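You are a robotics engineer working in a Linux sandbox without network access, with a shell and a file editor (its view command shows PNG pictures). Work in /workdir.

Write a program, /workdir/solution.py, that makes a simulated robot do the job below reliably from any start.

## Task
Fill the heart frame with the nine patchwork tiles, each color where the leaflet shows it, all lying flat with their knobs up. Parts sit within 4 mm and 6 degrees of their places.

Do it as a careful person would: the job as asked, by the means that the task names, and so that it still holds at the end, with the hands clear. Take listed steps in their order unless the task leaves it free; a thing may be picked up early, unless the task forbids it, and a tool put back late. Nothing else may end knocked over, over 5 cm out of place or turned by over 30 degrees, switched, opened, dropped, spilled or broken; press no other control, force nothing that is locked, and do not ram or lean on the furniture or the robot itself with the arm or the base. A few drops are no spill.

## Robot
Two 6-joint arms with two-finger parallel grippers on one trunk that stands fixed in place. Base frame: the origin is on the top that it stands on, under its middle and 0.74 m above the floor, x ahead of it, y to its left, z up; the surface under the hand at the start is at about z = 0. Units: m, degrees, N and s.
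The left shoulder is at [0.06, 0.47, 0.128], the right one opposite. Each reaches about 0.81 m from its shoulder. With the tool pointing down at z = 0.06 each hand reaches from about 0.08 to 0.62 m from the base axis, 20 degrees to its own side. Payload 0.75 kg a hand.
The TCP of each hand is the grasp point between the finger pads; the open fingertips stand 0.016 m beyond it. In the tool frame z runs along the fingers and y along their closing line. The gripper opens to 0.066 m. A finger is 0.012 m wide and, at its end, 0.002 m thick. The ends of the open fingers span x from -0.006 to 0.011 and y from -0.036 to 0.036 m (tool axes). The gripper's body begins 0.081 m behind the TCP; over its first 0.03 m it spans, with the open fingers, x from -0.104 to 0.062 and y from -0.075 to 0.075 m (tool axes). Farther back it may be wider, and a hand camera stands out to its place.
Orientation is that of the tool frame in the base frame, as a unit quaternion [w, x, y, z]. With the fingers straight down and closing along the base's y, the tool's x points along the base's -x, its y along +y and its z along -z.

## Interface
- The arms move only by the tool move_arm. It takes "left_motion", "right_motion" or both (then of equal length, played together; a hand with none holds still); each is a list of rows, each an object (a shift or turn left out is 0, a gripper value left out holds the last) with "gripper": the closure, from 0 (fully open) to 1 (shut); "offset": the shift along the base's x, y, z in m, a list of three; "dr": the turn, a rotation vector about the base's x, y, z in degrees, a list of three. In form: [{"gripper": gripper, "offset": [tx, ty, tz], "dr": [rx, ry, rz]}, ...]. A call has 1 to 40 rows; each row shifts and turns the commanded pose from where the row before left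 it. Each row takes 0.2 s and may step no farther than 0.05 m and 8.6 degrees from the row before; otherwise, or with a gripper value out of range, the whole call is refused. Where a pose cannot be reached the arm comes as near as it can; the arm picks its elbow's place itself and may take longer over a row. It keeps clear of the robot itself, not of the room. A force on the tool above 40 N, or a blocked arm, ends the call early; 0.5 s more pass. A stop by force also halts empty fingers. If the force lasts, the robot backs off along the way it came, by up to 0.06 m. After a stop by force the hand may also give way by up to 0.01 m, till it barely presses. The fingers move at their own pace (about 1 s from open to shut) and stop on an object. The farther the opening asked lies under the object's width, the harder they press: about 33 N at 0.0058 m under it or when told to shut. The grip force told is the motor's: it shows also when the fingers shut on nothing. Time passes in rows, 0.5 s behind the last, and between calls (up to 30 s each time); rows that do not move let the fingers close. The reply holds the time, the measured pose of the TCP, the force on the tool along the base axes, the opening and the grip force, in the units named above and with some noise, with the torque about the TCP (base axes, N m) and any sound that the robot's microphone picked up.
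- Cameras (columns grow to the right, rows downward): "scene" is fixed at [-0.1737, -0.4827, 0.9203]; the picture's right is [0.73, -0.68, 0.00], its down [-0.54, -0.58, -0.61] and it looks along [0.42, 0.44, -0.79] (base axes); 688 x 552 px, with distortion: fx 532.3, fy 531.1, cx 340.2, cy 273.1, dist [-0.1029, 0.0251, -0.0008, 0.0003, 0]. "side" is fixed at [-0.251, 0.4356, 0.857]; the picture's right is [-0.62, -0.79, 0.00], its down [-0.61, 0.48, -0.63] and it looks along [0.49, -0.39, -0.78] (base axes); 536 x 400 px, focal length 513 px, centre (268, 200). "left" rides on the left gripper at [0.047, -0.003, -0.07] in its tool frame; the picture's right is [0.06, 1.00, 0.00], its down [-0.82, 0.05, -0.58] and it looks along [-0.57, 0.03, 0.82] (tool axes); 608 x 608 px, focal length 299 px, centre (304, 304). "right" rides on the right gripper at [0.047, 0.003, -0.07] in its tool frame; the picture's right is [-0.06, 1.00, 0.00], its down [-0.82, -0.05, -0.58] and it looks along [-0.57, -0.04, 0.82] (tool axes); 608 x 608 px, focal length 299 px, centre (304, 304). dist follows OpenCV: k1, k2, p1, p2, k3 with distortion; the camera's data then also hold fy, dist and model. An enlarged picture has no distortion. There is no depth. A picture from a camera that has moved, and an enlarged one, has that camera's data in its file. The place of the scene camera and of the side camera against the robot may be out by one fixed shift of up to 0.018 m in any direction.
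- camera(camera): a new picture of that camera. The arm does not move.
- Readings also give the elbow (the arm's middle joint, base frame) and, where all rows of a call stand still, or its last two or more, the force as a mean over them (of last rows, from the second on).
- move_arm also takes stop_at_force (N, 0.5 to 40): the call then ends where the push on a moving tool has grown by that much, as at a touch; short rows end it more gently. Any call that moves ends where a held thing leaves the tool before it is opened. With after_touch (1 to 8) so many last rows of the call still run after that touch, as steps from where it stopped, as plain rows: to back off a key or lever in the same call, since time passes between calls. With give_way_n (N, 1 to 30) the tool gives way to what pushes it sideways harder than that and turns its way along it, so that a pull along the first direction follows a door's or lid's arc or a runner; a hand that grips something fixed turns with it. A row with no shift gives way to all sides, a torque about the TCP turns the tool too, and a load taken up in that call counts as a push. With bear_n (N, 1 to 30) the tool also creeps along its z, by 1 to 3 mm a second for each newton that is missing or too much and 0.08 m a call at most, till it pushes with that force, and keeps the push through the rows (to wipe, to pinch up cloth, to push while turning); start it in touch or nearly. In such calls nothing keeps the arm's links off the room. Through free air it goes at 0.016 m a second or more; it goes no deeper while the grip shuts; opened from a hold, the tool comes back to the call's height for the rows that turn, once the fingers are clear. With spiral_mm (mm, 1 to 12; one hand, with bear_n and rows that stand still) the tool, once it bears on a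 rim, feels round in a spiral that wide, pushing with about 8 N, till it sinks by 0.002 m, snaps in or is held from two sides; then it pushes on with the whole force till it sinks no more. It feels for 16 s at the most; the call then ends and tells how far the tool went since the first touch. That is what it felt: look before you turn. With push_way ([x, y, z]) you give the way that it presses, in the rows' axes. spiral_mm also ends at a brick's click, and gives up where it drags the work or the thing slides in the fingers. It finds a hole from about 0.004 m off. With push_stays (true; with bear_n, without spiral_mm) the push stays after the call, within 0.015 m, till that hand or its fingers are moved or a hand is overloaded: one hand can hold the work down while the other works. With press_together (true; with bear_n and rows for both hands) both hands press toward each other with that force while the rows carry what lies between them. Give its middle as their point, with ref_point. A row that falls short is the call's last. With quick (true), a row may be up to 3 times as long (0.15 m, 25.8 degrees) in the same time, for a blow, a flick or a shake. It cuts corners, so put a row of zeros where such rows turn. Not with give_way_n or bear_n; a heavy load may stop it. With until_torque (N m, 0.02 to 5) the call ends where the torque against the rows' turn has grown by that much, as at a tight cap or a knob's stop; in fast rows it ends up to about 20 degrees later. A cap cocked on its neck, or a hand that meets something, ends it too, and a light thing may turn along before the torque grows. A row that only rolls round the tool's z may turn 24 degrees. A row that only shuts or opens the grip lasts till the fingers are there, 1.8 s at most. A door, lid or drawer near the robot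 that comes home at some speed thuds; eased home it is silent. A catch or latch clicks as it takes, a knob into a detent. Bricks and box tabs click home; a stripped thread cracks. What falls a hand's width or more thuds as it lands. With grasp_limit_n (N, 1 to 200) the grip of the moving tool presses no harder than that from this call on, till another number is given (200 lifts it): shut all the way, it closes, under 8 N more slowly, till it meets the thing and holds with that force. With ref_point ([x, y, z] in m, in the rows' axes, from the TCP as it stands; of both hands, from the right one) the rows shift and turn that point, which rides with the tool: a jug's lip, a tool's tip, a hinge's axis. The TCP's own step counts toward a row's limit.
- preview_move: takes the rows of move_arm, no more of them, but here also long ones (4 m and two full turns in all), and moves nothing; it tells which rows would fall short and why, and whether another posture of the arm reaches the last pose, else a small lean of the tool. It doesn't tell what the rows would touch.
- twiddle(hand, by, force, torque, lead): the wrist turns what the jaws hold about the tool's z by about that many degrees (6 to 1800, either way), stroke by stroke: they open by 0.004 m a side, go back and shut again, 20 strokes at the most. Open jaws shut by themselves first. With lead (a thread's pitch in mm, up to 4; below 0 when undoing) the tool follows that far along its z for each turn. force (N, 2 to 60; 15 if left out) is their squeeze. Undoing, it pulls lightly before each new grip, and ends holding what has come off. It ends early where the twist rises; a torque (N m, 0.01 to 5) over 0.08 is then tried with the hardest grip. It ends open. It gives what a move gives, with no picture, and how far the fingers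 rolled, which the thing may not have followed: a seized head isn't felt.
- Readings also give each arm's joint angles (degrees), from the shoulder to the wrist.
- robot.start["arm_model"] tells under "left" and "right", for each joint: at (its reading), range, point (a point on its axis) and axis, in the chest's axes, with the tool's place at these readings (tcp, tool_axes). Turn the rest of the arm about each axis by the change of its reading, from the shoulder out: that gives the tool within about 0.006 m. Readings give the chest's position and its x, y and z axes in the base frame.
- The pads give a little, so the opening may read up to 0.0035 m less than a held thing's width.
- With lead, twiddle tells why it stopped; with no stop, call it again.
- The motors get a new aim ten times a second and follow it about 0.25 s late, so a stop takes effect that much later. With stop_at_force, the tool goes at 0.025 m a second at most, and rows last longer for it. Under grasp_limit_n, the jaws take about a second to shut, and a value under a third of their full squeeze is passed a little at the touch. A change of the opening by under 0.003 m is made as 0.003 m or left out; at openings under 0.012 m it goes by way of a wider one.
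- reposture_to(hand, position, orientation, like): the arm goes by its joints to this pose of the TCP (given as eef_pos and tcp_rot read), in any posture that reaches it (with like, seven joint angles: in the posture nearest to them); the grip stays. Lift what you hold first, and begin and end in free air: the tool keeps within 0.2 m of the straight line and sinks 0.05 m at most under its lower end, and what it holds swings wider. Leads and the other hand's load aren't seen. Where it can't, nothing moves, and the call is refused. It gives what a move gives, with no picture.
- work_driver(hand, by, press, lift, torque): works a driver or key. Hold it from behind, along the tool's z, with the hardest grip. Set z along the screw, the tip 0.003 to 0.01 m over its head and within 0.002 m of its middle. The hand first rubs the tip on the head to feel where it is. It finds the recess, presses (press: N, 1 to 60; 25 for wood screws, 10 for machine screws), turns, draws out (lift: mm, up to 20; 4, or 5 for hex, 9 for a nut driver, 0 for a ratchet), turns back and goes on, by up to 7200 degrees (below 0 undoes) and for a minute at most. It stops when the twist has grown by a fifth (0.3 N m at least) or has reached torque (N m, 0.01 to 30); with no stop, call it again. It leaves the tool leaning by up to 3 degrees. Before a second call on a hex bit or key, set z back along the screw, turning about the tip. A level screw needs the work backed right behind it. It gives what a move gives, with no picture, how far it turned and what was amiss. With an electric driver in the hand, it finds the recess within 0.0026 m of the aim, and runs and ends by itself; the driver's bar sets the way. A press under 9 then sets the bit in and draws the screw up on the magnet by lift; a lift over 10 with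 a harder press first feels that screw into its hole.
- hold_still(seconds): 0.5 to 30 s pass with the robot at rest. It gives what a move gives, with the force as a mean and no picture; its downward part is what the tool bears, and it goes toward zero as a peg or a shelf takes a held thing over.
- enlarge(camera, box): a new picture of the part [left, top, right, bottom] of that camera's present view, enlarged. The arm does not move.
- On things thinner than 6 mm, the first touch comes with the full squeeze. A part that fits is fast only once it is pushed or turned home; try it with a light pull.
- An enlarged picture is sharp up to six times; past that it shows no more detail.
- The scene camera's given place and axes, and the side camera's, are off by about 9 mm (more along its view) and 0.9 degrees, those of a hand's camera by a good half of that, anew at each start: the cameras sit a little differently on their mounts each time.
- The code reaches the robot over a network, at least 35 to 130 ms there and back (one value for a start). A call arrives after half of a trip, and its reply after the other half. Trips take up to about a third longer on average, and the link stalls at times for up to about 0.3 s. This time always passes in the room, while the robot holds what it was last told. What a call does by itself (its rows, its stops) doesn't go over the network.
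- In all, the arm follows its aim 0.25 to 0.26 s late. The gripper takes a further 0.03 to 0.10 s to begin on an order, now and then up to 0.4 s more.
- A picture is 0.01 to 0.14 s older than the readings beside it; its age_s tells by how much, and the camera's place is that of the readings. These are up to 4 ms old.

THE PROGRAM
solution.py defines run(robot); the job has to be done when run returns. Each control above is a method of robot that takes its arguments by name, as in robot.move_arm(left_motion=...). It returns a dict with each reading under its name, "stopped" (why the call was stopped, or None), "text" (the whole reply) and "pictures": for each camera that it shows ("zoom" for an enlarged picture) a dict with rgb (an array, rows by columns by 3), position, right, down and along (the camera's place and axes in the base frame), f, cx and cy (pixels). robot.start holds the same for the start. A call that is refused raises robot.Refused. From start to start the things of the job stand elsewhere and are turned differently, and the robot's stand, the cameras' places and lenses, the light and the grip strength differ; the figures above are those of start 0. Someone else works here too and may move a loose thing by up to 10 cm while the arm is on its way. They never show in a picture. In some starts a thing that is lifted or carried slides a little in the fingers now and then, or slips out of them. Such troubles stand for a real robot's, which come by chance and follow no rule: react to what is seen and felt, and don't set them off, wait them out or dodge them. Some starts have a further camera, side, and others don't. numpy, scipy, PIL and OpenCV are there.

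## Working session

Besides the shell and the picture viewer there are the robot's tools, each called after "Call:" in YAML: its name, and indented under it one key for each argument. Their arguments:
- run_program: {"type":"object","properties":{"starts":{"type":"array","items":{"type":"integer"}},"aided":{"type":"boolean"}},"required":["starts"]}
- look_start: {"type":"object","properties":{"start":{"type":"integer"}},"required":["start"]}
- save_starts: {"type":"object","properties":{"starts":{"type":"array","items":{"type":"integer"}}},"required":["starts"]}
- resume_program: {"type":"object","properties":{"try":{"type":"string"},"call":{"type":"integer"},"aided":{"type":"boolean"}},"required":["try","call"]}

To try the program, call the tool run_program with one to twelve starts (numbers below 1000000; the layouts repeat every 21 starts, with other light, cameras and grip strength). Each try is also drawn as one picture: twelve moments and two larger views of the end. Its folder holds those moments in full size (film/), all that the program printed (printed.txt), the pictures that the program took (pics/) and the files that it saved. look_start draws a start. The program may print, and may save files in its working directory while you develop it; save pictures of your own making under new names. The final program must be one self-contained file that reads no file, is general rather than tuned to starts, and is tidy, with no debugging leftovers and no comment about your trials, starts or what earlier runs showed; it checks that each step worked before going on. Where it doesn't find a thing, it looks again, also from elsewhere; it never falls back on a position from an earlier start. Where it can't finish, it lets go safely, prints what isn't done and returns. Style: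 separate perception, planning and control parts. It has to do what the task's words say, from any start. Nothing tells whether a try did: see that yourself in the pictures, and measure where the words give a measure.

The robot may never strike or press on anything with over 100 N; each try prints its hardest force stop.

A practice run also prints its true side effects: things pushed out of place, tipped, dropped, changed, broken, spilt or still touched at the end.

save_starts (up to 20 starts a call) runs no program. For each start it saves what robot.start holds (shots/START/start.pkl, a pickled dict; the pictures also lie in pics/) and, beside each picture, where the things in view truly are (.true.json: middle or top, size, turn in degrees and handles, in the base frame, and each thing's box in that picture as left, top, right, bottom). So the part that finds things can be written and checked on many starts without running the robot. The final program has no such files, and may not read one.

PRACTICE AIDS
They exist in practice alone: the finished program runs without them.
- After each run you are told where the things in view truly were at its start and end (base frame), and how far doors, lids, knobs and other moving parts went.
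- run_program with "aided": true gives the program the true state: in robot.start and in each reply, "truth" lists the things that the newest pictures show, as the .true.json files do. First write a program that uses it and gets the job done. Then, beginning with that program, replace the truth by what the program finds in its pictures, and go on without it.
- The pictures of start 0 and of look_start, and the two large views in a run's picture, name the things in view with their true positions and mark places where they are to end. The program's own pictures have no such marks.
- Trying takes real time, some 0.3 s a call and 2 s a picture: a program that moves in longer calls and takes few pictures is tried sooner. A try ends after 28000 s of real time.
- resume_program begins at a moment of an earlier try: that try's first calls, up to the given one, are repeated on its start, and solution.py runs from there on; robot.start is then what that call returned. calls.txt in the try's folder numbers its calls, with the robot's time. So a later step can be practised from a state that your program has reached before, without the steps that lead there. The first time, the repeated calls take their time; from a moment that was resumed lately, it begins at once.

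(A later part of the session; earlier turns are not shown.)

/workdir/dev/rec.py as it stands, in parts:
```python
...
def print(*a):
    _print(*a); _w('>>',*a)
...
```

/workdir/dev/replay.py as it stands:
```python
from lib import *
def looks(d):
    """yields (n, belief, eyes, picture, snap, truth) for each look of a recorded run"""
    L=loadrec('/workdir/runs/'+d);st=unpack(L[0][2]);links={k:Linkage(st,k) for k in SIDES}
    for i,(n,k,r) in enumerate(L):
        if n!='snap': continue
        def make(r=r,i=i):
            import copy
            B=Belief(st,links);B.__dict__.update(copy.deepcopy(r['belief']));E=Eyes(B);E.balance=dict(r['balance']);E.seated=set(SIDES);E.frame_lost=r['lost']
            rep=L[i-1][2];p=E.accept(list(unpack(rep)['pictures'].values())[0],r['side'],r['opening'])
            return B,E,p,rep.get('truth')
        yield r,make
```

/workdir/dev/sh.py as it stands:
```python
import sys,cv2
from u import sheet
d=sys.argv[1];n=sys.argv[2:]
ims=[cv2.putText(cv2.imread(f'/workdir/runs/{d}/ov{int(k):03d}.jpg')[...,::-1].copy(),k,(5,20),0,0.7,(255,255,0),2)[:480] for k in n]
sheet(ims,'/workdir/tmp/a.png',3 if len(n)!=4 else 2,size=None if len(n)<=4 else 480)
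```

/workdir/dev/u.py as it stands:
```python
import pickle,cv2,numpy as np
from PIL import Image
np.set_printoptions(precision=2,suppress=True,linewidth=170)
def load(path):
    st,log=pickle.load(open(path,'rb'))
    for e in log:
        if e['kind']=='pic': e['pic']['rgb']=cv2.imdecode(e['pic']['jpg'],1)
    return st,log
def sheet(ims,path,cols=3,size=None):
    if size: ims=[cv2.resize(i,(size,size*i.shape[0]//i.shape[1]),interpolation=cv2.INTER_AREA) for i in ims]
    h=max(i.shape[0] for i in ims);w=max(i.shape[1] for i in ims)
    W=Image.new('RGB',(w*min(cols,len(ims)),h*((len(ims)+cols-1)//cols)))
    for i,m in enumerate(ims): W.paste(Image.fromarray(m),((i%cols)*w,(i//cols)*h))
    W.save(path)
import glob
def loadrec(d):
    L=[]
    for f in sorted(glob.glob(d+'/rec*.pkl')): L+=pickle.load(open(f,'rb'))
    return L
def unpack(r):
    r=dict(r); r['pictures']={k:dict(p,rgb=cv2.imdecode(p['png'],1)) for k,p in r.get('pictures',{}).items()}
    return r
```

Call:
run_program:
  starts: [14,16,17,21,22,23,24,25,26,27,28,29]
  aided: true

```text
start 14: the program ran to its end; ended at 820 s after 387 calls; force stops 0; side effects: none; picture: runs/014_start14/film.png
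truly, at the start (base frame, m): heart frame middle [0.347, 0.0, 0.024], turned -89.0 degrees; square tile middle [0.346, -0.225, 0.024], turned -130.0 degrees; trapezoid tile middle [0.457, 0.279, 0.024], turned -44.0 degrees; slanted tile middle [0.206, -0.304, 0.024], turned 170.0 degrees; triangle tile middle [0.216, 0.223, 0.024], turned 94.0 degrees; quarter tile middle [0.495, -0.32, 0.024], turned 121.0 degrees; quarter tile middle [0.238, 0.328, 0.024], turned -134.0 degrees; quarter tile middle [0.337, 0.315, 0.024], turned -44.0 degrees; wedge tile middle [0.469, -0.206, 0.024], turned 61.0 degrees; wedge tile middle [0.342, 0.203, 0.024], turned 21.0 degrees; patchwork project board middle [0.348, 0.0, 0.005], turned -89.0 degrees; patchwork leaflet middle [0.627, -0.004, 0.133], turned -93.0 degrees
truly, at the end (base frame, m): heart frame middle [0.347, 0.0, 0.024], turned -89.0 degrees; square tile middle [0.286, -0.002, 0.044], turned 91.0 degrees; trapezoid tile middle [0.359, -0.048, 0.044], turned -89.0 degrees; slanted tile middle [0.359, 0.025, 0.044], turned 91.0 degrees; triangle tile middle [0.334, 0.073, 0.044], turned -89.0 degrees; quarter tile middle [0.385, 0.086, 0.044], turned -89.0 degrees; quarter tile middle [0.421, 0.05, 0.044], turned -89.0 degrees; quarter tile middle [0.423, -0.048, 0.044], turned -89.0 degrees; wedge tile middle [0.413, -0.083, 0.044], turned -89.0 degrees; wedge tile middle [0.362, -0.086, 0.044], turned -89.0 degrees; patchwork project board middle [0.348, 0.0, 0.005], turned -89.0 degrees
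Setback: the pink tile is not where it was
Setback: the red tile is not where it was
All nine tiles are in place.
wall 809 cpu 72

start 16: the program ran to its end; ended at 794 s after 375 calls; force stops 0; side effects: none; picture: runs/014_start16/film.png
truly, at the start (base frame, m): heart frame middle [0.357, -0.017, 0.024], turned -88.0 degrees; square tile middle [0.343, -0.271, 0.024], turned -86.0 degrees; trapezoid tile middle [0.464, 0.264, 0.024], turned -43.0 degrees; slanted tile middle [0.216, -0.288, 0.024], turned 161.0 degrees; triangle tile middle [0.221, 0.188, 0.024], turned 82.0 degrees; quarter tile middle [0.361, -0.377, 0.024], turned -89.0 degrees; quarter tile middle [0.216, 0.336, 0.024], turned -168.0 degrees; quarter tile middle [0.343, 0.298, 0.024], turned -43.0 degrees; wedge tile middle [0.461, -0.22, 0.024], turned -28.0 degrees; wedge tile middle [0.349, 0.186, 0.024], turned 22.0 degrees; patchwork project board middle [0.358, -0.017, 0.005], turned -88.0 degrees; patchwork leaflet middle [0.634, -0.004, 0.133], turned -90.0 degrees
truly, at the end (base frame, m): heart frame middle [0.357, -0.017, 0.024], turned -88.0 degrees; square tile middle [0.296, -0.019, 0.044], turned -179.0 degrees; trapezoid tile middle [0.37, -0.065, 0.044], turned -88.0 degrees; slanted tile middle [0.368, 0.008, 0.044], turned 92.0 degrees; triangle tile middle [0.343, 0.057, 0.044], turned -88.0 degrees; quarter tile middle [0.393, 0.07, 0.044], turned -88.0 degrees; quarter tile middle [0.43, 0.034, 0.044], turned -89.0 degrees; quarter tile middle [0.433, -0.063, 0.044], turned -88.0 degrees; wedge tile middle [0.422, -0.1, 0.044], turned -88.0 degrees; wedge tile middle [0.372, -0.101, 0.044], turned -88.0 degrees; patchwork project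 board middle [0.358, -0.017, 0.005], turned -88.0 degrees
Setback: the pink tile is not where it was
All nine tiles are in place.
wall 805 cpu 72

start 17: the program ran to its end; ended at 800 s after 371 calls; force stops 0; side effects: none; picture: runs/014_start17/film.png
truly, at the start (base frame, m): heart frame middle [0.339, -0.003, 0.024], turned -96.0 degrees; square tile middle [0.311, -0.226, 0.024], turned -137.0 degrees; trapezoid tile middle [0.483, 0.261, 0.024], turned -51.0 degrees; slanted tile middle [0.152, -0.205, 0.022], turned 34.0 degrees; triangle tile middle [0.258, 0.217, 0.024], turned 39.0 degrees; quarter tile middle [0.382, -0.384, 0.024], turned 38.0 degrees; quarter tile middle [0.216, 0.396, 0.022], turned 145.0 degrees; quarter tile middle [0.368, 0.311, 0.024], turned -51.0 degrees; wedge tile middle [0.415, -0.218, 0.024], turned -36.0 degrees; wedge tile middle [0.359, 0.2, 0.024], turned 14.0 degrees; patchwork project board middle [0.34, -0.003, 0.005], turned -96.0 degrees; patchwork leaflet middle [0.609, -0.033, 0.133], turned -95.0 degrees
truly, at the end (base frame, m): heart frame middle [0.339, -0.003, 0.024], turned -96.0 degrees; square tile middle [0.279, 0.004, 0.044], turned 84.0 degrees; trapezoid tile middle [0.346, -0.053, 0.044], turned -96.0 degrees; slanted tile middle [0.355, 0.02, 0.044], turned -97.0 degrees; triangle tile middle [0.336, 0.071, 0.044], turned -96.0 degrees; quarter tile middle [0.388, 0.078, 0.044], turned -97.0 degrees; quarter tile middle [0.419, 0.038, 0.044], turned -97.0 degrees; quarter tile middle [0.408, -0.059, 0.044], turned -96.0 degrees; wedge tile middle [0.392, -0.094, 0.044], turned -96.0 degrees; wedge tile middle [0.344, -0.09, 0.044], turned -96.0 degrees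; patchwork project board middle [0.34, -0.003, 0.005], turned -96.0 degrees
All nine tiles are in place.
wall 767 cpu 65

start 21: the program ran to its end; ended at 774 s after 373 calls; force stops 0; side effects: none; picture: runs/014_start21/film.png
truly, at the start (base frame, m): heart frame middle [0.328, -0.001, 0.024], turned -89.0 degrees; square tile middle [0.329, -0.226, 0.024], turned -130.0 degrees; trapezoid tile middle [0.435, 0.28, 0.024], turned -44.0 degrees; slanted tile middle [0.171, -0.272, 0.021], turned 7.0 degrees; triangle tile middle [0.178, 0.205, 0.024], turned -71.0 degrees; quarter tile middle [0.506, -0.375, 0.022], turned -123.0 degrees; quarter tile middle [0.196, 0.313, 0.024], turned 87.0 degrees; quarter tile middle [0.314, 0.315, 0.024], turned -44.0 degrees; wedge tile middle [0.432, -0.204, 0.024], turned -29.0 degrees; wedge tile middle [0.32, 0.203, 0.024], turned 21.0 degrees; patchwork project board middle [0.329, 0.0, 0.005], turned -89.0 degrees; patchwork leaflet middle [0.595, 0.006, 0.133], turned -89.0 degrees
truly, at the end (base frame, m): heart frame middle [0.328, 0.0, 0.024], turned -88.0 degrees; square tile middle [0.267, -0.002, 0.044], turned -178.0 degrees; trapezoid tile middle [0.34, -0.048, 0.044], turned -88.0 degrees; slanted tile middle [0.341, 0.026, 0.044], turned -88.0 degrees; triangle tile middle [0.314, 0.073, 0.044], turned -88.0 degrees; quarter tile middle [0.364, 0.086, 0.044], turned -88.0 degrees; quarter tile middle [0.4, 0.051, 0.044], turned -87.0 degrees; quarter tile middle [0.403, -0.046, 0.044], turned -88.0 degrees; wedge tile middle [0.395, -0.084, 0.044], turned -89.0 degrees; wedge tile middle [0.343, -0.084, 0.044], turned -88.0 degrees; patchwork project board middle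 [0.329, -0.001, 0.005], turned -89.0 degrees
Setback: the teal tile lies at another slant than it seemed
Setback: the pink tile is not where it was
All nine tiles are in place.
wall 802 cpu 73

start 22: the program ran to its end; ended at 802 s after 377 calls; force stops 0; side effects: none; picture: runs/014_start22/film.png
truly, at the start (base frame, m): heart frame middle [0.325, -0.014, 0.024], turned -93.0 degrees; square tile middle [0.308, -0.239, 0.024], turned -134.0 degrees; trapezoid tile middle [0.502, 0.315, 0.023], turned 149.0 degrees; slanted tile middle [0.174, -0.346, 0.024], turned -92.0 degrees; triangle tile middle [0.209, 0.249, 0.024], turned -123.0 degrees; quarter tile middle [0.39, -0.392, 0.024], turned 148.0 degrees; quarter tile middle [0.218, 0.388, 0.021], turned 83.0 degrees; quarter tile middle [0.332, 0.339, 0.024], turned 2.0 degrees; wedge tile middle [0.412, -0.225, 0.024], turned -33.0 degrees; wedge tile middle [0.296, 0.183, 0.024], turned 88.0 degrees; patchwork project board middle [0.326, -0.015, 0.005], turned -93.0 degrees; patchwork leaflet middle [0.604, -0.007, 0.133], turned -92.0 degrees
truly, at the end (base frame, m): heart frame middle [0.325, -0.015, 0.024], turned -93.0 degrees; square tile middle [0.263, -0.011, 0.044], turned 177.0 degrees; trapezoid tile middle [0.334, -0.064, 0.044], turned -93.0 degrees; slanted tile middle [0.339, 0.009, 0.044], turned 87.0 degrees; triangle tile middle [0.316, 0.06, 0.044], turned -93.0 degrees; quarter tile middle [0.367, 0.068, 0.044], turned -92.0 degrees; quarter tile middle [0.4, 0.032, 0.044], turned -93.0 degrees; quarter tile middle [0.396, -0.067, 0.044], turned -92.0 degrees; wedge tile middle [0.383, -0.103, 0.044], turned -94.0 degrees; wedge tile middle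 [0.333, -0.1, 0.044], turned -94.0 degrees; patchwork project board middle [0.326, -0.015, 0.005], turned -93.0 degrees
STOPPED 101 stopped in row 9 (right hand): the held thing left the tool; the commanded pose is now the measured one
Setback: stopped in row 9 (right hand): the held thing left the tool; the commanded pose is now the measured one
All nine tiles are in place.
wall 795 cpu 70

start 23: the program ran to its end; ended at 802 s after 393 calls; force stops 0; side effects: none; picture: runs/014_start23/film.png
truly, at the start (base frame, m): heart frame middle [0.337, 0.011, 0.024], turned -92.0 degrees; square tile middle [0.326, -0.214, 0.024], turned -133.0 degrees; trapezoid tile middle [0.499, 0.324, 0.025], turned 171.0 degrees; slanted tile middle [0.209, -0.341, 0.024], turned -5.0 degrees; triangle tile middle [0.219, 0.205, 0.024], turned 111.0 degrees; quarter tile middle [0.419, -0.38, 0.022], turned -30.0 degrees; quarter tile middle [0.209, 0.4, 0.023], turned 18.0 degrees; quarter tile middle [0.342, 0.326, 0.024], turned -47.0 degrees; wedge tile middle [0.429, -0.198, 0.024], turned -32.0 degrees; wedge tile middle [0.415, 0.189, 0.024], turned 165.0 degrees; patchwork project board middle [0.338, 0.011, 0.005], turned -92.0 degrees; patchwork leaflet middle [0.614, 0.003, 0.133], turned -93.0 degrees
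truly, at the end (base frame, m): heart frame middle [0.338, 0.01, 0.024], turned -92.0 degrees; square tile middle [0.277, 0.012, 0.044], turned 178.0 degrees; trapezoid tile middle [0.348, -0.039, 0.044], turned -91.0 degrees; slanted tile middle [0.351, 0.035, 0.044], turned -91.0 degrees; triangle tile middle [0.329, 0.084, 0.044], turned -92.0 degrees; quarter tile middle [0.379, 0.094, 0.044], turned -92.0 degrees; quarter tile middle [0.415, 0.056, 0.044], turned -92.0 degrees; quarter tile middle [0.409, -0.04, 0.044], turned -92.0 degrees; wedge tile middle [0.398, -0.077, 0.044], turned -92.0 degrees; wedge tile middle [0.348, -0.076, 0.044], turned -93.0 degrees; patchwork project board middle [0.338, 0.011, 0.005], turned -92.0 degrees
STOPPED 267 stopped in row 8 (left hand): the held thing left the tool; the commanded pose is now the measured one
Setback: stopped in row 8 (left hand): the held thing left the tool; the commanded pose is now the measured one
All nine tiles are in place.
wall 824 cpu 80

start 24: the program ran to its end; ended at 710 s after 349 calls; force stops 0; side effects: none; picture: runs/014_start24/film.png
truly, at the start (base frame, m): heart frame middle [0.32, 0.007, 0.024], turned -92.0 degrees; square tile middle [0.283, -0.206, 0.024], turned 154.0 degrees; trapezoid tile middle [0.482, 0.366, 0.024], turned 34.0 degrees; slanted tile middle [0.172, -0.251, 0.024], turned 178.0 degrees; triangle tile middle [0.191, 0.225, 0.024], turned 81.0 degrees; quarter tile middle [0.442, -0.331, 0.024], turned -160.0 degrees; quarter tile middle [0.228, 0.341, 0.024], turned -137.0 degrees; quarter tile middle [0.326, 0.323, 0.024], turned -47.0 degrees; wedge tile middle [0.411, -0.202, 0.024], turned -32.0 degrees; wedge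 tile middle [0.315, 0.201, 0.024], turned -125.0 degrees; patchwork project board middle [0.321, 0.007, 0.005], turned -92.0 degrees; patchwork leaflet middle [0.598, 0.012, 0.133], turned -93.0 degrees
truly, at the end (base frame, m): heart frame middle [0.32, 0.007, 0.024], turned -92.0 degrees; square tile middle [0.259, 0.009, 0.044], turned -91.0 degrees; trapezoid tile middle [0.33, -0.042, 0.044], turned -91.0 degrees; slanted tile middle [0.333, 0.031, 0.044], turned 89.0 degrees; triangle tile middle [0.311, 0.081, 0.044], turned -92.0 degrees; quarter tile middle [0.361, 0.091, 0.044], turned -92.0 degrees; quarter tile middle [0.395, 0.054, 0.044], turned -92.0 degrees; quarter tile middle [0.393, -0.045, 0.044], turned -91.0 degrees; wedge tile middle [0.38, -0.08, 0.044], turned -92.0 degrees; wedge tile middle [0.331, -0.079, 0.044], turned -91.0 degrees; patchwork project board middle [0.321, 0.007, 0.005], turned -92.0 degrees
Setback: the green tile is not where it was
All nine tiles are in place.
wall 721 cpu 64

start 25: the program ran to its end; ended at 801 s after 374 calls; force stops 0; side effects: none; picture: runs/014_start25/film.png
truly, at the start (base frame, m): heart frame middle [0.35, 0.04, 0.024], turned -89.0 degrees; square tile middle [0.349, -0.185, 0.024], turned -130.0 degrees; trapezoid tile middle [0.477, 0.432, 0.022], turned 5.0 degrees; slanted tile middle [0.243, -0.325, 0.024], turned 100.0 degrees; triangle tile middle [0.243, 0.248, 0.024], turned 46.0 degrees; quarter tile middle [0.392, -0.35, 0.022], turned 61.0 degrees; quarter tile middle [0.202, 0.392, 0.024], turned -150.0 degrees; quarter tile middle [0.341, 0.355, 0.024], turned -44.0 degrees; wedge tile middle [0.452, -0.165, 0.024], turned -29.0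 degrees; wedge tile middle [0.464, 0.284, 0.024], turned -85.0 degrees; patchwork project board middle [0.351, 0.04, 0.005], turned -89.0 degrees; patchwork leaflet middle [0.628, 0.031, 0.133], turned -89.0 degrees
truly, at the end (base frame, m): heart frame middle [0.35, 0.039, 0.024], turned -89.0 degrees; square tile middle [0.289, 0.038, 0.044], turned -179.0 degrees; trapezoid tile middle [0.362, -0.009, 0.044], turned -89.0 degrees; slanted tile middle [0.362, 0.064, 0.044], turned -89.0 degrees; triangle tile middle [0.336, 0.112, 0.044], turned -89.0 degrees; quarter tile middle [0.386, 0.125, 0.044], turned -89.0 degrees; quarter tile middle [0.424, 0.09, 0.044], turned -90.0 degrees; quarter tile middle [0.426, -0.008, 0.044], turned -89.0 degrees; wedge tile middle [0.415, -0.045, 0.044], turned -90.0 degrees; wedge tile middle [0.364, -0.046, 0.044], turned -90.0 degrees; patchwork project board middle [0.351, 0.04, 0.005], turned -89.0 degrees
Setback: the brown tile is not where it was
Setback: the red tile is not where it was
All nine tiles are in place.
wall 794 cpu 69

start 26: the program ran to its end; ended at 1229 s after 554 calls; force stops 0; side effects: none; picture: runs/014_start26/film.png
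truly, at the start (base frame, m): heart frame middle [0.37, -0.015, 0.024], turned -95.0 degrees; square tile middle [0.291, -0.328, 0.024], turned 165.0 degrees; trapezoid tile middle [0.537, 0.279, 0.024], turned -3.0 degrees; slanted tile middle [0.186, -0.204, 0.022], turned -109.0 degrees; triangle tile middle [0.283, 0.203, 0.024], turned 40.0 degrees; quarter tile middle [0.49, -0.367, 0.024], turned 27.0 degrees; quarter tile middle [0.294, 0.322, 0.024], turned -140.0 degrees; quarter tile middle [0.39, 0.3, 0.024], turned -50.0 degrees; wedge tile middle [0.451, -0.228, 0.024], turned -35.0 degrees; wedge tile middle [0.384, 0.188, 0.024], turned 15.0 degrees; patchwork project board middle [0.37, -0.015, 0.005], turned -95.0 degrees; patchwork leaflet middle [0.636, -0.037, 0.133], turned -95.0 degrees
truly, at the end (base frame, m): heart frame middle [0.368, -0.006, 0.024], turned -91.0 degrees; square tile middle [0.31, -0.008, 0.044], turned 179.0 degrees; trapezoid tile middle [0.383, -0.058, 0.044], turned -92.0 degrees; slanted tile middle [0.381, 0.02, 0.044], turned 88.0 degrees; triangle tile middle [0.191, 0.074, 0.015], turned -179.0 degrees; quarter tile middle [0.186, -0.05, 0.02], turned 49.0 degrees; quarter tile middle [0.301, 0.406, 0.015], turned -63.0 degrees; quarter tile middle [0.39, 0.3, 0.024], turned -50.0 degrees; wedge tile middle [0.451, -0.228, 0.024], turned -35.0 degrees; wedge tile middle [0.384, 0.188, 0.024], turned 15.0 degrees; patchwork project board middle [0.371, -0.015, 0.005], turned -95.0 degrees
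Setback: the frame is not where it was
Setback: the frame is not where it was
Setback: the white tile is not where it was
Setback: the frame is not where it was
Setback: the frame is not where it was
Setback: the frame is not where it was
Setback: the frame is not where it was
Setback: the hand can't bring the brown tile any farther
Setback: the brown tile is not where it was
Setback: the frame is not where it was
Setback: the frame is not where it was
Setback: the pink tile is not where it was
Setback: the frame is not where it was
STOPPED 320 stopped in row 25 (left hand): the held thing left the tool; the commanded pose is now the measured one
Setback: stopped in row 25 (left hand): the held thing left the tool; the commanded pose is now the measured one
Setback: the frame is not where it was
Setback: the frame is not where it was
Setback: the frame is not where it was
Setback: the frame is not where it was
Setback: the frame is not where it was
Setback: the frame is not where it was
Setback: the frame is not where it was
Setback: the frame is not where it was
Setback: the frame is not where it was
Setback: the frame is not where it was
Setback: the frame is not where it was
Setback: the frame is not where it was
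Setback: the frame is not where it was
STOPPED 551 stopped in row 16 (left hand): the held thing left the tool; the commanded pose is now the measured one
Setback: stopped in row 16 (left hand): the held thing left the tool; the commanded pose is now the measured one
Not in place: brown, pink, cream, red, purple, green.
wall 1194 cpu 110

start 27: the program ran to its end; ended at 659 s after 315 calls; force stops 0; side effects: none; picture: runs/014_start27/film.png
truly, at the start (base frame, m): heart frame middle [0.264, 0.023, 0.024], turned 167.0 degrees; square tile middle [0.335, -0.223, 0.024], turned -138.0 degrees; trapezoid tile middle [0.511, 0.263, 0.024], turned -52.0 degrees; slanted tile middle [0.204, -0.223, 0.024], turned 174.0 degrees; triangle tile middle [0.258, 0.245, 0.024], turned 116.0 degrees; quarter tile middle [0.387, -0.382, 0.024], turned -146.0 degrees; quarter tile middle [0.234, 0.348, 0.021], turned 2.0 degrees; quarter tile middle [0.396, 0.314, 0.024], turned -52.0 degrees; wedge tile middle [0.243, -0.385, 0.017], turned 135.0 degrees; wedge tile middle [0.493, 0.079, 0.024], turned 83.0 degrees; patchwork project board middle [0.366, 0.0, 0.005], turned -97.0 degrees; patchwork leaflet middle [0.631, -0.031, 0.133], turned -97.0 degrees
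truly, at the end (base frame, m): heart frame middle [0.264, 0.023, 0.024], turned 167.0 degrees; square tile middle [0.278, 0.082, 0.044], turned -14.0 degrees; trapezoid tile middle [0.214, 0.023, 0.044], turned 167.0 degrees; slanted tile middle [0.285, 0.004, 0.044], turned -13.0 degrees; triangle tile middle [0.338, 0.019, 0.044], turned 166.0 degrees; quarter tile middle [0.338, -0.034, 0.044], turned 167.0 degrees; quarter tile middle [0.294, -0.061, 0.044], turned 167.0 degrees; quarter tile middle [0.2, -0.039, 0.044], turned 166.0 degrees; wedge tile middle [0.167, -0.02, 0.044], turned 166.0 degrees; wedge tile middle [0.179, 0.029, 0.044], turned 167.0 degrees; patchwork project board middle [0.366, 0.0, 0.005], turned -97.0 degrees
All nine tiles are in place.
wall 684 cpu 58

start 28: the program ran to its end; ended at 746 s after 366 calls; force stops 0; side effects: none; picture: runs/014_start28/film.png
truly, at the start (base frame, m): heart frame middle [0.329, 0.006, 0.024], turned -91.0 degrees; square tile middle [0.292, -0.343, 0.024], turned -179.0 degrees; trapezoid tile middle [0.493, 0.335, 0.024], turned -44.0 degrees; slanted tile middle [0.162, -0.278, 0.023], turned 141.0 degrees; triangle tile middle [0.229, 0.218, 0.024], turned 44.0 degrees; quarter tile middle [0.481, -0.352, 0.023], turned -84.0 degrees; quarter tile middle [0.232, 0.338, 0.024], turned -136.0 degrees; quarter tile middle [0.33, 0.321, 0.024], turned -46.0 degrees; wedge tile middle [0.424, -0.202, 0.024], turned -31.0 degrees; wedge tile middle [0.331, 0.209, 0.024], turned 19.0 degrees; patchwork project board middle [0.33, 0.006, 0.005], turned -91.0 degrees; patchwork leaflet middle [0.599, -0.042, 0.133], turned -92.0 degrees
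truly, at the end (base frame, m): heart frame middle [0.329, 0.005, 0.024], turned -91.0 degrees; square tile middle [0.268, 0.007, 0.044], turned -91.0 degrees; trapezoid tile middle [0.341, -0.042, 0.044], turned -89.0 degrees; slanted tile middle [0.343, 0.031, 0.044], turned -89.0 degrees; triangle tile middle [0.32, 0.079, 0.044], turned -89.0 degrees; quarter tile middle [0.37, 0.089, 0.044], turned -92.0 degrees; quarter tile middle [0.406, 0.054, 0.044], turned -91.0 degrees; quarter tile middle [0.403, -0.045, 0.044], turned -91.0 degrees; wedge tile middle [0.391, -0.08, 0.044], turned -91.0 degrees; wedge tile middle [0.341, -0.08, 0.044], turned -91.0 degrees; patchwork project board middle [0.33, 0.006, 0.005], turned -91.0 degrees
All nine tiles are in place.
wall 778 cpu 69

start 29: the program ran to its end; ended at 743 s after 362 calls; force stops 0; side effects: none; picture: runs/014_start29/film.png
truly, at the start (base frame, m): heart frame middle [0.367, 0.008, 0.024], turned -90.0 degrees; square tile middle [0.246, -0.189, 0.024], turned 90.0 degrees; trapezoid tile middle [0.538, 0.335, 0.021], turned 55.0 degrees; slanted tile middle [0.274, -0.351, 0.024], turned 73.0 degrees; triangle tile middle [0.261, 0.216, 0.024], turned 45.0 degrees; quarter tile middle [0.514, -0.347, 0.024], turned -77.0 degrees; quarter tile middle [0.208, 0.389, 0.024], turned -135.0 degrees; quarter tile middle [0.359, 0.323, 0.024], turned -45.0 degrees; wedge tile middle [0.468, -0.197, 0.024], turned -30.0 degrees; wedge tile middle [0.363, 0.201, 0.024], turned -76.0 degrees; patchwork project board middle [0.368, 0.008, 0.005], turned -90.0 degrees; patchwork leaflet middle [0.635, 0.01, 0.133], turned -90.0 degrees
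truly, at the end (base frame, m): heart frame middle [0.367, 0.008, 0.024], turned -89.0 degrees; square tile middle [0.306, 0.007, 0.044], turned 0.0 degrees; trapezoid tile middle [0.38, -0.041, 0.044], turned -89.0 degrees; slanted tile middle [0.379, 0.033, 0.044], turned 91.0 degrees; triangle tile middle [0.355, 0.082, 0.044], turned -89.0 degrees; quarter tile middle [0.405, 0.094, 0.044], turned -89.0 degrees; quarter tile middle [0.44, 0.059, 0.044], turned -89.0 degrees; quarter tile middle [0.442, -0.039, 0.044], turned -87.0 degrees; wedge tile middle [0.431, -0.077, 0.044], turned -89.0 degrees; wedge tile middle [0.381, -0.077, 0.044], turned -89.0 degrees; patchwork project board middle [0.368, 0.008, 0.005], turned -90.0 degrees
All nine tiles are in place.
wall 747 cpu 66
```

```bash
cd /workdir && head -150 runs/014_start26/log.txt | sed 's/  */ /g' | cut -c1-140
```

```text
[3] pic 
[3] found scarlet [ 266.8 -307.1 17.5] 5.5
[3] found pink [ 467.8 -351.0 12.6] 4.2
[5] pic 
[5] found frame [358.4 -18.4 38.2]
[5] found green [ 442.1 -240.0 14.3] 3.5
[7] pic fra:57/96/5 gre:92/100/3
[7] leaflet ('scarlet', 'white', 'teal', 'brown', 'pink', 'cream', 'red', 'purple', 'green') [547.5 -17.5 0.0]
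[9] pic fra:38/91/1 sca:100/100/2 pin:74/100/2 !gre:100/73/3
[11] pic fra:91/100/2 gre:98/98/0
[14] pic fra:14/86/2
[14] found white [505.3 242.8 16.4] 2.6
[14] found brown [269.8 189.8 18.3] 2.4
[14] found cream [284.6 298.6 17.5] 1.3
[14] found red [380.1 280.7 15.8] 1.7
[16] pic !fra:69/68/4 !fra:69/68/4j1.04 whi:88/100/4 bro:100/98/1 cre:86/100/1 red:80/100/0
[16] found purple [370.6 176.9 16.1] 0.9
[19] pic !sca:82/75/1 !whi:76/44/3 gre:97/100/2
[19] found frame [361.2 -7.9 37.1]
[19] found teal [ 183.5 -193.6 17.0] 5.5
[19] PICK scarlet right 0.0 lean 0.0 True [ 294.7 -316.0 17.1] 1.8
[21] pic sca:100/100/7J2.19 !pin:91/41/1
[24] pic sca:86/100/4 !pin:79/52/1
[24] pick hover [-0.1 2.4 39.3]
[26] pic sca:84/100/2
[26] pick hover [-0.3 0.4 29.6]
[28] pic sca:75/100/3j1.04
[28] pick down [-0.3 1.6 0.9]
[29] grip 14.6
[31] pic sca:67/100/1
[31] in hand [ 1.4 -1.2 -0.0 -0.1 -0.1 -0.6]
[31] CARRY scarlet 0.0 True [-35.0 -35.0 -0.5]
[33] pic sca:67/100/0 !fra:43/72/1 fra:35/98/4J1.46
[35] pic sca:67/100/0 fra:35/100/2
[35] hover [-0.3 1.6 11.8 -0.2 0.8 0.3] room 0.2 of 2.0 [1.7 3.7 0.8]
[37] pic sca:68/100/0 fra:41/100/1
[37] hover [ 0.1 0.0 17.6 0.1 -0.3 -0.2] room 1.9 of 2.0 [1.5 1.5 0.8]
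[40] pic sca:68/100/1j1.07 fra:33/100/1
[40] in? [ 0.7 0.2 0.4 0.2 -0.5 -0.2] rise 0.9 [0.4 1.1 4.5]
[42] pic sca:68/100/7J1.47 fra:32/100/1
[42] settle [ 0.6 -0.3 0.6] -0.2 rise 0.7 [0.4 1.4 1.0]
[47] pic fra:80/100/3 !pur:89/35/1 sca:100/100/0
[48] pic fra:33/100/0 sca:100/100/0
[48] rise 1 [1.1]
[48] STATE sca(-0.2 -1.0 -0.1d) [365.5 -14.9 37.0] -51.8
[48] PICK white left 2.4 lean -17.0 True [508.9 244.4 18.0] 0.6
[51] pic whi:100/100/2
[54] pic whi:79/100/1
[54] pick hover [-2.2 1.8 32.6]
[56] pic whi:83/100/1
[56] pick hover [ 1.7 0.7 32.0]
[58] pic whi:78/100/0
[58] pick hover [-0.6 -0.7 29.8]
[60] pic whi:57/100/1
[60] pick down [-0.8 0.2 -0.5]
[61] grip 14.6
[63] pic whi:54/100/1
[63] in hand [ 0.7 0.3 0.6 -0.9 0.6 -0.0]
[63] CARRY white 0.9 True [ 38.9 -15.6 -0.5]
[65] pic whi:54/98/1 !fra:13/44/1
>> Setback: the frame is not where it was
[69] pic !bro:93/45/2 !red:96/26/1 !pur:88/40/1 gre:100/95/1
[69] found frame [363.1 -10.7 37.7]
[69] CARRY white 0.6 True [ 38.9 -15.6 -0.5]
[72] pic whi:61/100/56J5.51 !fra:18/59/2
>> Setback: the frame is not where it was
[76] pic !bro:93/43/2 !red:95/29/1 !pur:89/37/1 gre:100/95/1
[76] found frame [363.1 -10.4 37.5]
[76] CARRY white 4.0 False [127.5 122.5 8.0]
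[79] pic whi:61/100/1
[82] put down [128.3 119.2 9.7] [-0.4 2.3 16.5]
[84] PICK white right 1.9 lean -17.0 True [128.3 119.2 9.7] 1.6
[87] pic !whi:96/49/2
[87] found white [152.4 137.1 11.4] 2.4
>> Setback: the white tile is not where it was
[87] PICK white right 2.1 lean -12.0 True [152.4 137.1 11.4] 2.4
[89] pic whi:92/100/1 !bro:61/14/0
[92] pic whi:78/100/4
[92] pick hover [-1.7 -0.8 25.5]
[94] pic whi:84/100/0
[94] pick hover [ 0.2 1.6 33.7]
[97] pic whi:66/100/2j1.04
[97] pick down [-0.6 -1.1 -0.8]
[98] grip 14.6
[100] pic whi:68/100/1
[100] in hand [ 0.1 0.3 1.6 -0.8 -1.1 0.2]
[100] CARRY white 0.0 True [ 38.9 -15.6 -0.5]
[102] pic whi:68/99/0 fra:32/99/3
[104] pic whi:71/100/37J6.30 fra:27/100/1
[104] hover [ 0.4 -2.8 31.4 0.9 -0.0 -2.6] room -2.0 of 2.1 [0.2 1.4 0.5]
[106] pic whi:71/100/0 fra:25/100/1
[106] hover [-0.8 0.7 15.5 -0.1 -0.1 -0.0] room 1.3 of 2.1 [1.1 0.3 1.4]
[108] pic whi:71/100/4J1.13 fra:19/100/1 sca:31/100/1
[108] in? [-0.3 0.3 1.2 -0.6 -0.4 0.0] rise 1.9 [ 0.3 -2.1 4.7]
[110] pic whi:71/100/1 fra:18/100/0 sca:30/100/0
[110] settle [ 1.0 -0.1 0.9] 0.0 rise 1.3 [-1.9 -1.4 3.6]
[115] pic fra:67/100/4 !bro:93/54/1 cre:91/87/1 !red:94/41/0 !pur:89/37/0 sca:83/100/0 whi:100/100/1
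[116] pic fra:36/100/1 sca:83/100/1 whi:100/100/1
[116] rise 1 [0.7]
[116] STATE sca(0.0 -1.1 -0.0d) whi(-0.7 -1.1 -0.0d) [363.0 -11.0 37.9] -51.4
[116] PICK teal right 0.8 lean -12.0 True [ 184.8 -197.7 16.7] 5.9
[118] pic tea:100/100/3
[121] pic tea:93/100/2
[121] pick hover [ 2.1 -0.6 34.5]
[123] pic tea:91/100/1
[123] pick hover [ 0.1 0.3 29.4]
[125] pic tea:71/100/2j1.05
[125] pick down [0.1 1.1 0.9]
[126] grip 14.3
[128] pic tea:70/100/0
[128] in hand [ 0.4 -1.4 -0.3 -0.6 -0.6 -0.4]
[128] CARRY teal 0.2 True [-0.0 35.0 -0.5]
[130] pic tea:70/100/1 fra:21/96/2 sca:42/100/1 whi:52/100/2
[132] pic tea:70/100/1 fra:18/98/1 sca:35/100/1 whi:50/100/1
[132] hover [ 1.1 1.0 13.4 -1.1 0.2 0.2] room 2.1 of 2.2 [1.9 2.5 1.1]
[135] pic tea:70/100/1j1.06 fra:9/100/1 sca:31/100/0 whi:47/100/1
[135] in? [ 1.3 2.0 0.6 -0.5 0.2 0.0] rise 1.2 [1.8 1.2 5.4]
[137] pic tea:70/100/38J5.69 fra:10/100/1 sca:36/97/2 whi:49/100/4
[137] settle [ 1.3 -0.8 0.5] -1.8 rise 0.8 [-0.6 -1.2 -0.7]
[139] pic tea:70/100/26J3.57 fra:9/100/1 sca:32/100/1 whi:48/100/0
[139] settle [-0.4 -0.5 2.5] -2.2 rise 2.8 [-2.4 -3.7 0.2]
[141] pic tea:70/100/15J3.45 fra:8/100/1 sca:35/100/1 whi:45/100/0
[141] settle [-1.6 2.3 0.2] -1.0 rise 0.6 [0.7 1.7 4.9]
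[146] pic fra:70/100/3 sca:98/100/2 whi:75/100/1 tea:100/100/0
[147] pic fra:41/100/0 sca:55/100/0 whi:64/100/1 tea:100/100/1
[147] rise 1 [1.1]
[147] STATE sca(2.6 -0.6 -0.7d) whi(2.8 -0.1 -1.4d) tea(-2.2 0.3 -1.1d) [363.4 -11.3 37.9] -51.4
[147] PICK brown left 0.0 lean 0.0 True [271.0 190.3 20.0] 0.7
[150] pic !fra:6/53/1 bro:93/100/4j1.03 pur:100/100/1
[153] pic bro:84/100/1 pur:72/100/1
[153] pick hover [ 3.1 -2.4 29.3]
[155] pic bro:89/100/1j1.05 pur:68/100/1
[155] pick hover [-0.2 -1.2 30.3]
[157] pic bro:77/100/0
[157] pick down [0.8 0.2 0.1]
[158] grip 14.3
[160] pic bro:67/100/1
[160] in hand [-0.9 -0.1 0.3 -0.2 -1.4 -0.7]
[160] CARRY brown 0.1 True [-46.7 46.7 -0.5]
[162] pic bro:67/100/1 !fra:21/64/4 !sca:50/71/3 !tea:62/13/1
>> Setback: the frame is not where it was
[166] pic !red:95/18/1 !pur:89/19/0 gre:100/97/1
[166] found frame [361.7 -11.1 38.0]
[166] CARRY brown 0.0 True [-46.7 46.7 -0.5]
[169] pic bro:67/100/1j1.05 !fra:20/54/3 cre:61/96/1 !sca:55/66/3 !tea:63/14/0
>> Setback: the frame is not where it was
[173] pic !red:95/20/1 !pur:89/20/0 gre:100/95/1
[173] found frame [361.7 -11.1 38.1]
[173] CARRY brown 2.5 False [165.0 62.5 8.0]
[176] pic bro:67/98/4J1.10
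```

```bash
cd /workdir/dev && cat lib.py; cat t_survey.py; cat > t_tmp.py <<'E'
from replay import *
last={}
for r,make in looks('014_start26'):
    if r['n']<200:
        B,E,p,tr=make()
        for t in tr or []:
            k=(t['name'],tuple(t['centre']),t['yaw'])
            if k not in last and (r['n']<22 or 'frame' in t['name'] or t['centre'][2]<0.03): print(r['n'],k)
            last[k]=1
E
python t_tmp.py | cut -c1-200
```

```text
import glob,sys,time
sys.path.insert(0,'/workdir/dev')
from u import loadrec,unpack,sheet
for _f in sorted(glob.glob('/workdir/src/*.py')): exec(compile(open(_f).read(),_f,'exec'))
def dbg(*a): print(*a)
DEFAULT=['scarlet','white','teal','brown','pink','cream','red','purple','green']
def truth_list(things):
    """(kind,size) -> pose of tile top / frame rim assuming flat"""
    out=[]
    for t in things:
        n=t['name'];c=np.array(t['centre']);H=flat_pose(*c,t['yaw']*DEG);A=flat_pose(0,0,0,45*DEG)
        if n=='heart frame': out.append((FRAME,H@pose((0,-0.10925+0.07*2**.5,0.0145))@A,t))
        elif 'tile' in n:
            kind=n.split()[0]
            for s,name in zip(SLOTS,DEFAULT):
                if s.kind!=kind: continue
                P=apply(A@s.pose,at_height(SHAPES[kind].core,0))[:,:2];size=P.max(0)-P.min(0)+0.002
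                if abs(size-t['size'][:2]).max()>0.005: continue
                T=H@pose(np.r_[-(P.max(0)+P.min(0))/2,-0.006])@A@s.pose
                out.append((name,T,t))
    return out
def truth_err(name,T,things):
    best=None
    for n,P,t in truth_list(things):
        if n==name:
            per=360/SYMMETRY.get(TILES.get(name),1)
            e=np.r_[(T[:3,3]-P[:3,3])*1e3,(yaw_of(inverse(P)@T)/DEG+per/2)%per-per/2,tilt_of(T)/DEG-t['tilt']]
            if best is None or np.abs(e).sum()<np.abs(best).sum(): best=e
    return best
def overlay(p,good_only=False):
    im=np.uint8(p.rgb.clip(0,255)).copy()
    cs,_=cv2.findContours(p.covered,cv2.RETR_EXTERNAL,cv2.CHAIN_APPROX_SIMPLE);cv2.drawContours(im,cs,-1,(0,100,255),1)
    for name,fit,view in getattr(p,'fits',[]):
        if fit.motion is None or (good_only and fit.match<0.7): continue
        now=view@motion_pose(fit.motion);e=MODELS[name].edges(inverse(now)[:3,3],p.focal)
        uv=p.project(apply(now,e.points));col=(0,255,0) if fit.match>0.7 else (255,0,255)
        for u in uv[p.shows(uv)]: im[int(round(u[1])),int(round(u[0]))]=col
        u=np.clip(uv.mean(0),20,540).astype(int);cv2.putText(im,'%s %.2f'%(name[:3],fit.match),(int(u[0]),int(u[1])),0,0.4,col,1)
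    return im
from lib import *
import collections,lib;lib.dbg=lambda *a:0
COL=collections.defaultdict(list)
starts=[int(a) for a in sys.argv[1:]] or (1,2,3,4,6,8,10,11,12,13,15,18)
for s in starts:
    L=loadrec(f'../runs/006_start{s}');st=unpack(L[0][2]);t0=time.time()
    B=Belief(st,{k:Linkage(st,k) for k in SIDES});E=Eyes(B);things=[t for n,k,r in L for t in r.get('truth',[])]
    pics=[];line=[]
    for n,k,r in L:
        if n!='camera': continue
        side=k['camera'];p=E.accept(unpack(r)['pictures'][side],side,0.066);pics.append(p);msg='' if side in E.seated else 'FING '
        was=set(B.local);lost=E.frame_lost;E.check(p,[]);msg+='LOST ' if E.frame_lost and not lost else '';E.discover(p);msg+=' '.join(t[:2] for t in set(B.local)-was)
        line.append(msg)
    lay=E.read_leaflet(p);sc=sorted([max(v) for v in p.lay.values()])[-2:];t=[t for t in things if 'leaf' in t['name']][0];g=B.pose(LEAFLET)
    line.append('%s %.2f %.2f %s %.1f'%(list(lay)==DEFAULT,*sc,np.round(apply(g,np.array([.095,0,0]))[:2]-t['centre'][:2],3)*1e3,yaw_of(g)/DEG-90-t['yaw']))
    print(s,'|'.join(line),'MISSING',[t for t in [FRAME,*TILES] if not B.knows(t)],'%.0fs'%(time.time()-t0))
    errs=np.array([truth_err(n,B.pose(n),things) for n in B.local if n!=LEAFLET]);print('   max',abs(errs).max(0))
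    for t,w,m,ma,T in E.wholes:
        e=truth_err(t,T,things);good=np.hypot(*e[:2])<35
        if (w[0]<.85 or w[1]>.15 or w[2]<.8) if good else w[2]>.4: print('     ',t,good,np.array(w),'%.2f %.1f'%(m,ma))
    if len(starts)==1:
        sheet([overlay(p) for p in pics[:3]+pics[4:7]],'../tmp/a.png')
        for k in SIDES: print(B.errors[k][6:18]/DEG)
np.set_printoptions(precision=3)
for k,v in COL.items(): print(k,len(v),np.median(v,0),np.std(v,0))
3 ('heart frame', (0.37, -0.015, 0.024), -95.0)
3 ('square tile', (0.291, -0.328, 0.024), 165.0)
3 ('trapezoid tile', (0.537, 0.279, 0.024), -3.0)
3 ('slanted tile', (0.186, -0.204, 0.022), -109.0)
3 ('triangle tile', (0.283, 0.203, 0.024), 40.0)
3 ('quarter tile', (0.49, -0.367, 0.024), 27.0)
3 ('quarter tile', (0.294, 0.322, 0.024), -140.0)
3 ('quarter tile', (0.39, 0.3, 0.024), -50.0)
3 ('wedge tile', (0.451, -0.228, 0.024), -35.0)
3 ('wedge tile', (0.384, 0.188, 0.024), 15.0)
3 ('patchwork project board', (0.37, -0.015, 0.005), -95.0)
5 ('patchwork leaflet', (0.636, -0.037, 0.133), -95.0)
42 ('heart frame', (0.369, -0.015, 0.024), -95.0)
87 ('trapezoid tile', (0.159, 0.122, 0.015), -88.0)
100 ('trapezoid tile', (0.156, 0.118, 0.027), -88.0)
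184 ('triangle tile', (0.197, 0.071, 0.015), -177.0)
```

```bash
cd /workdir/dev && rm -f ../tmp/a.png; python sh.py 014_start26 3 5 7 9 11 14 16 19 21
```

```text
(no output)
```

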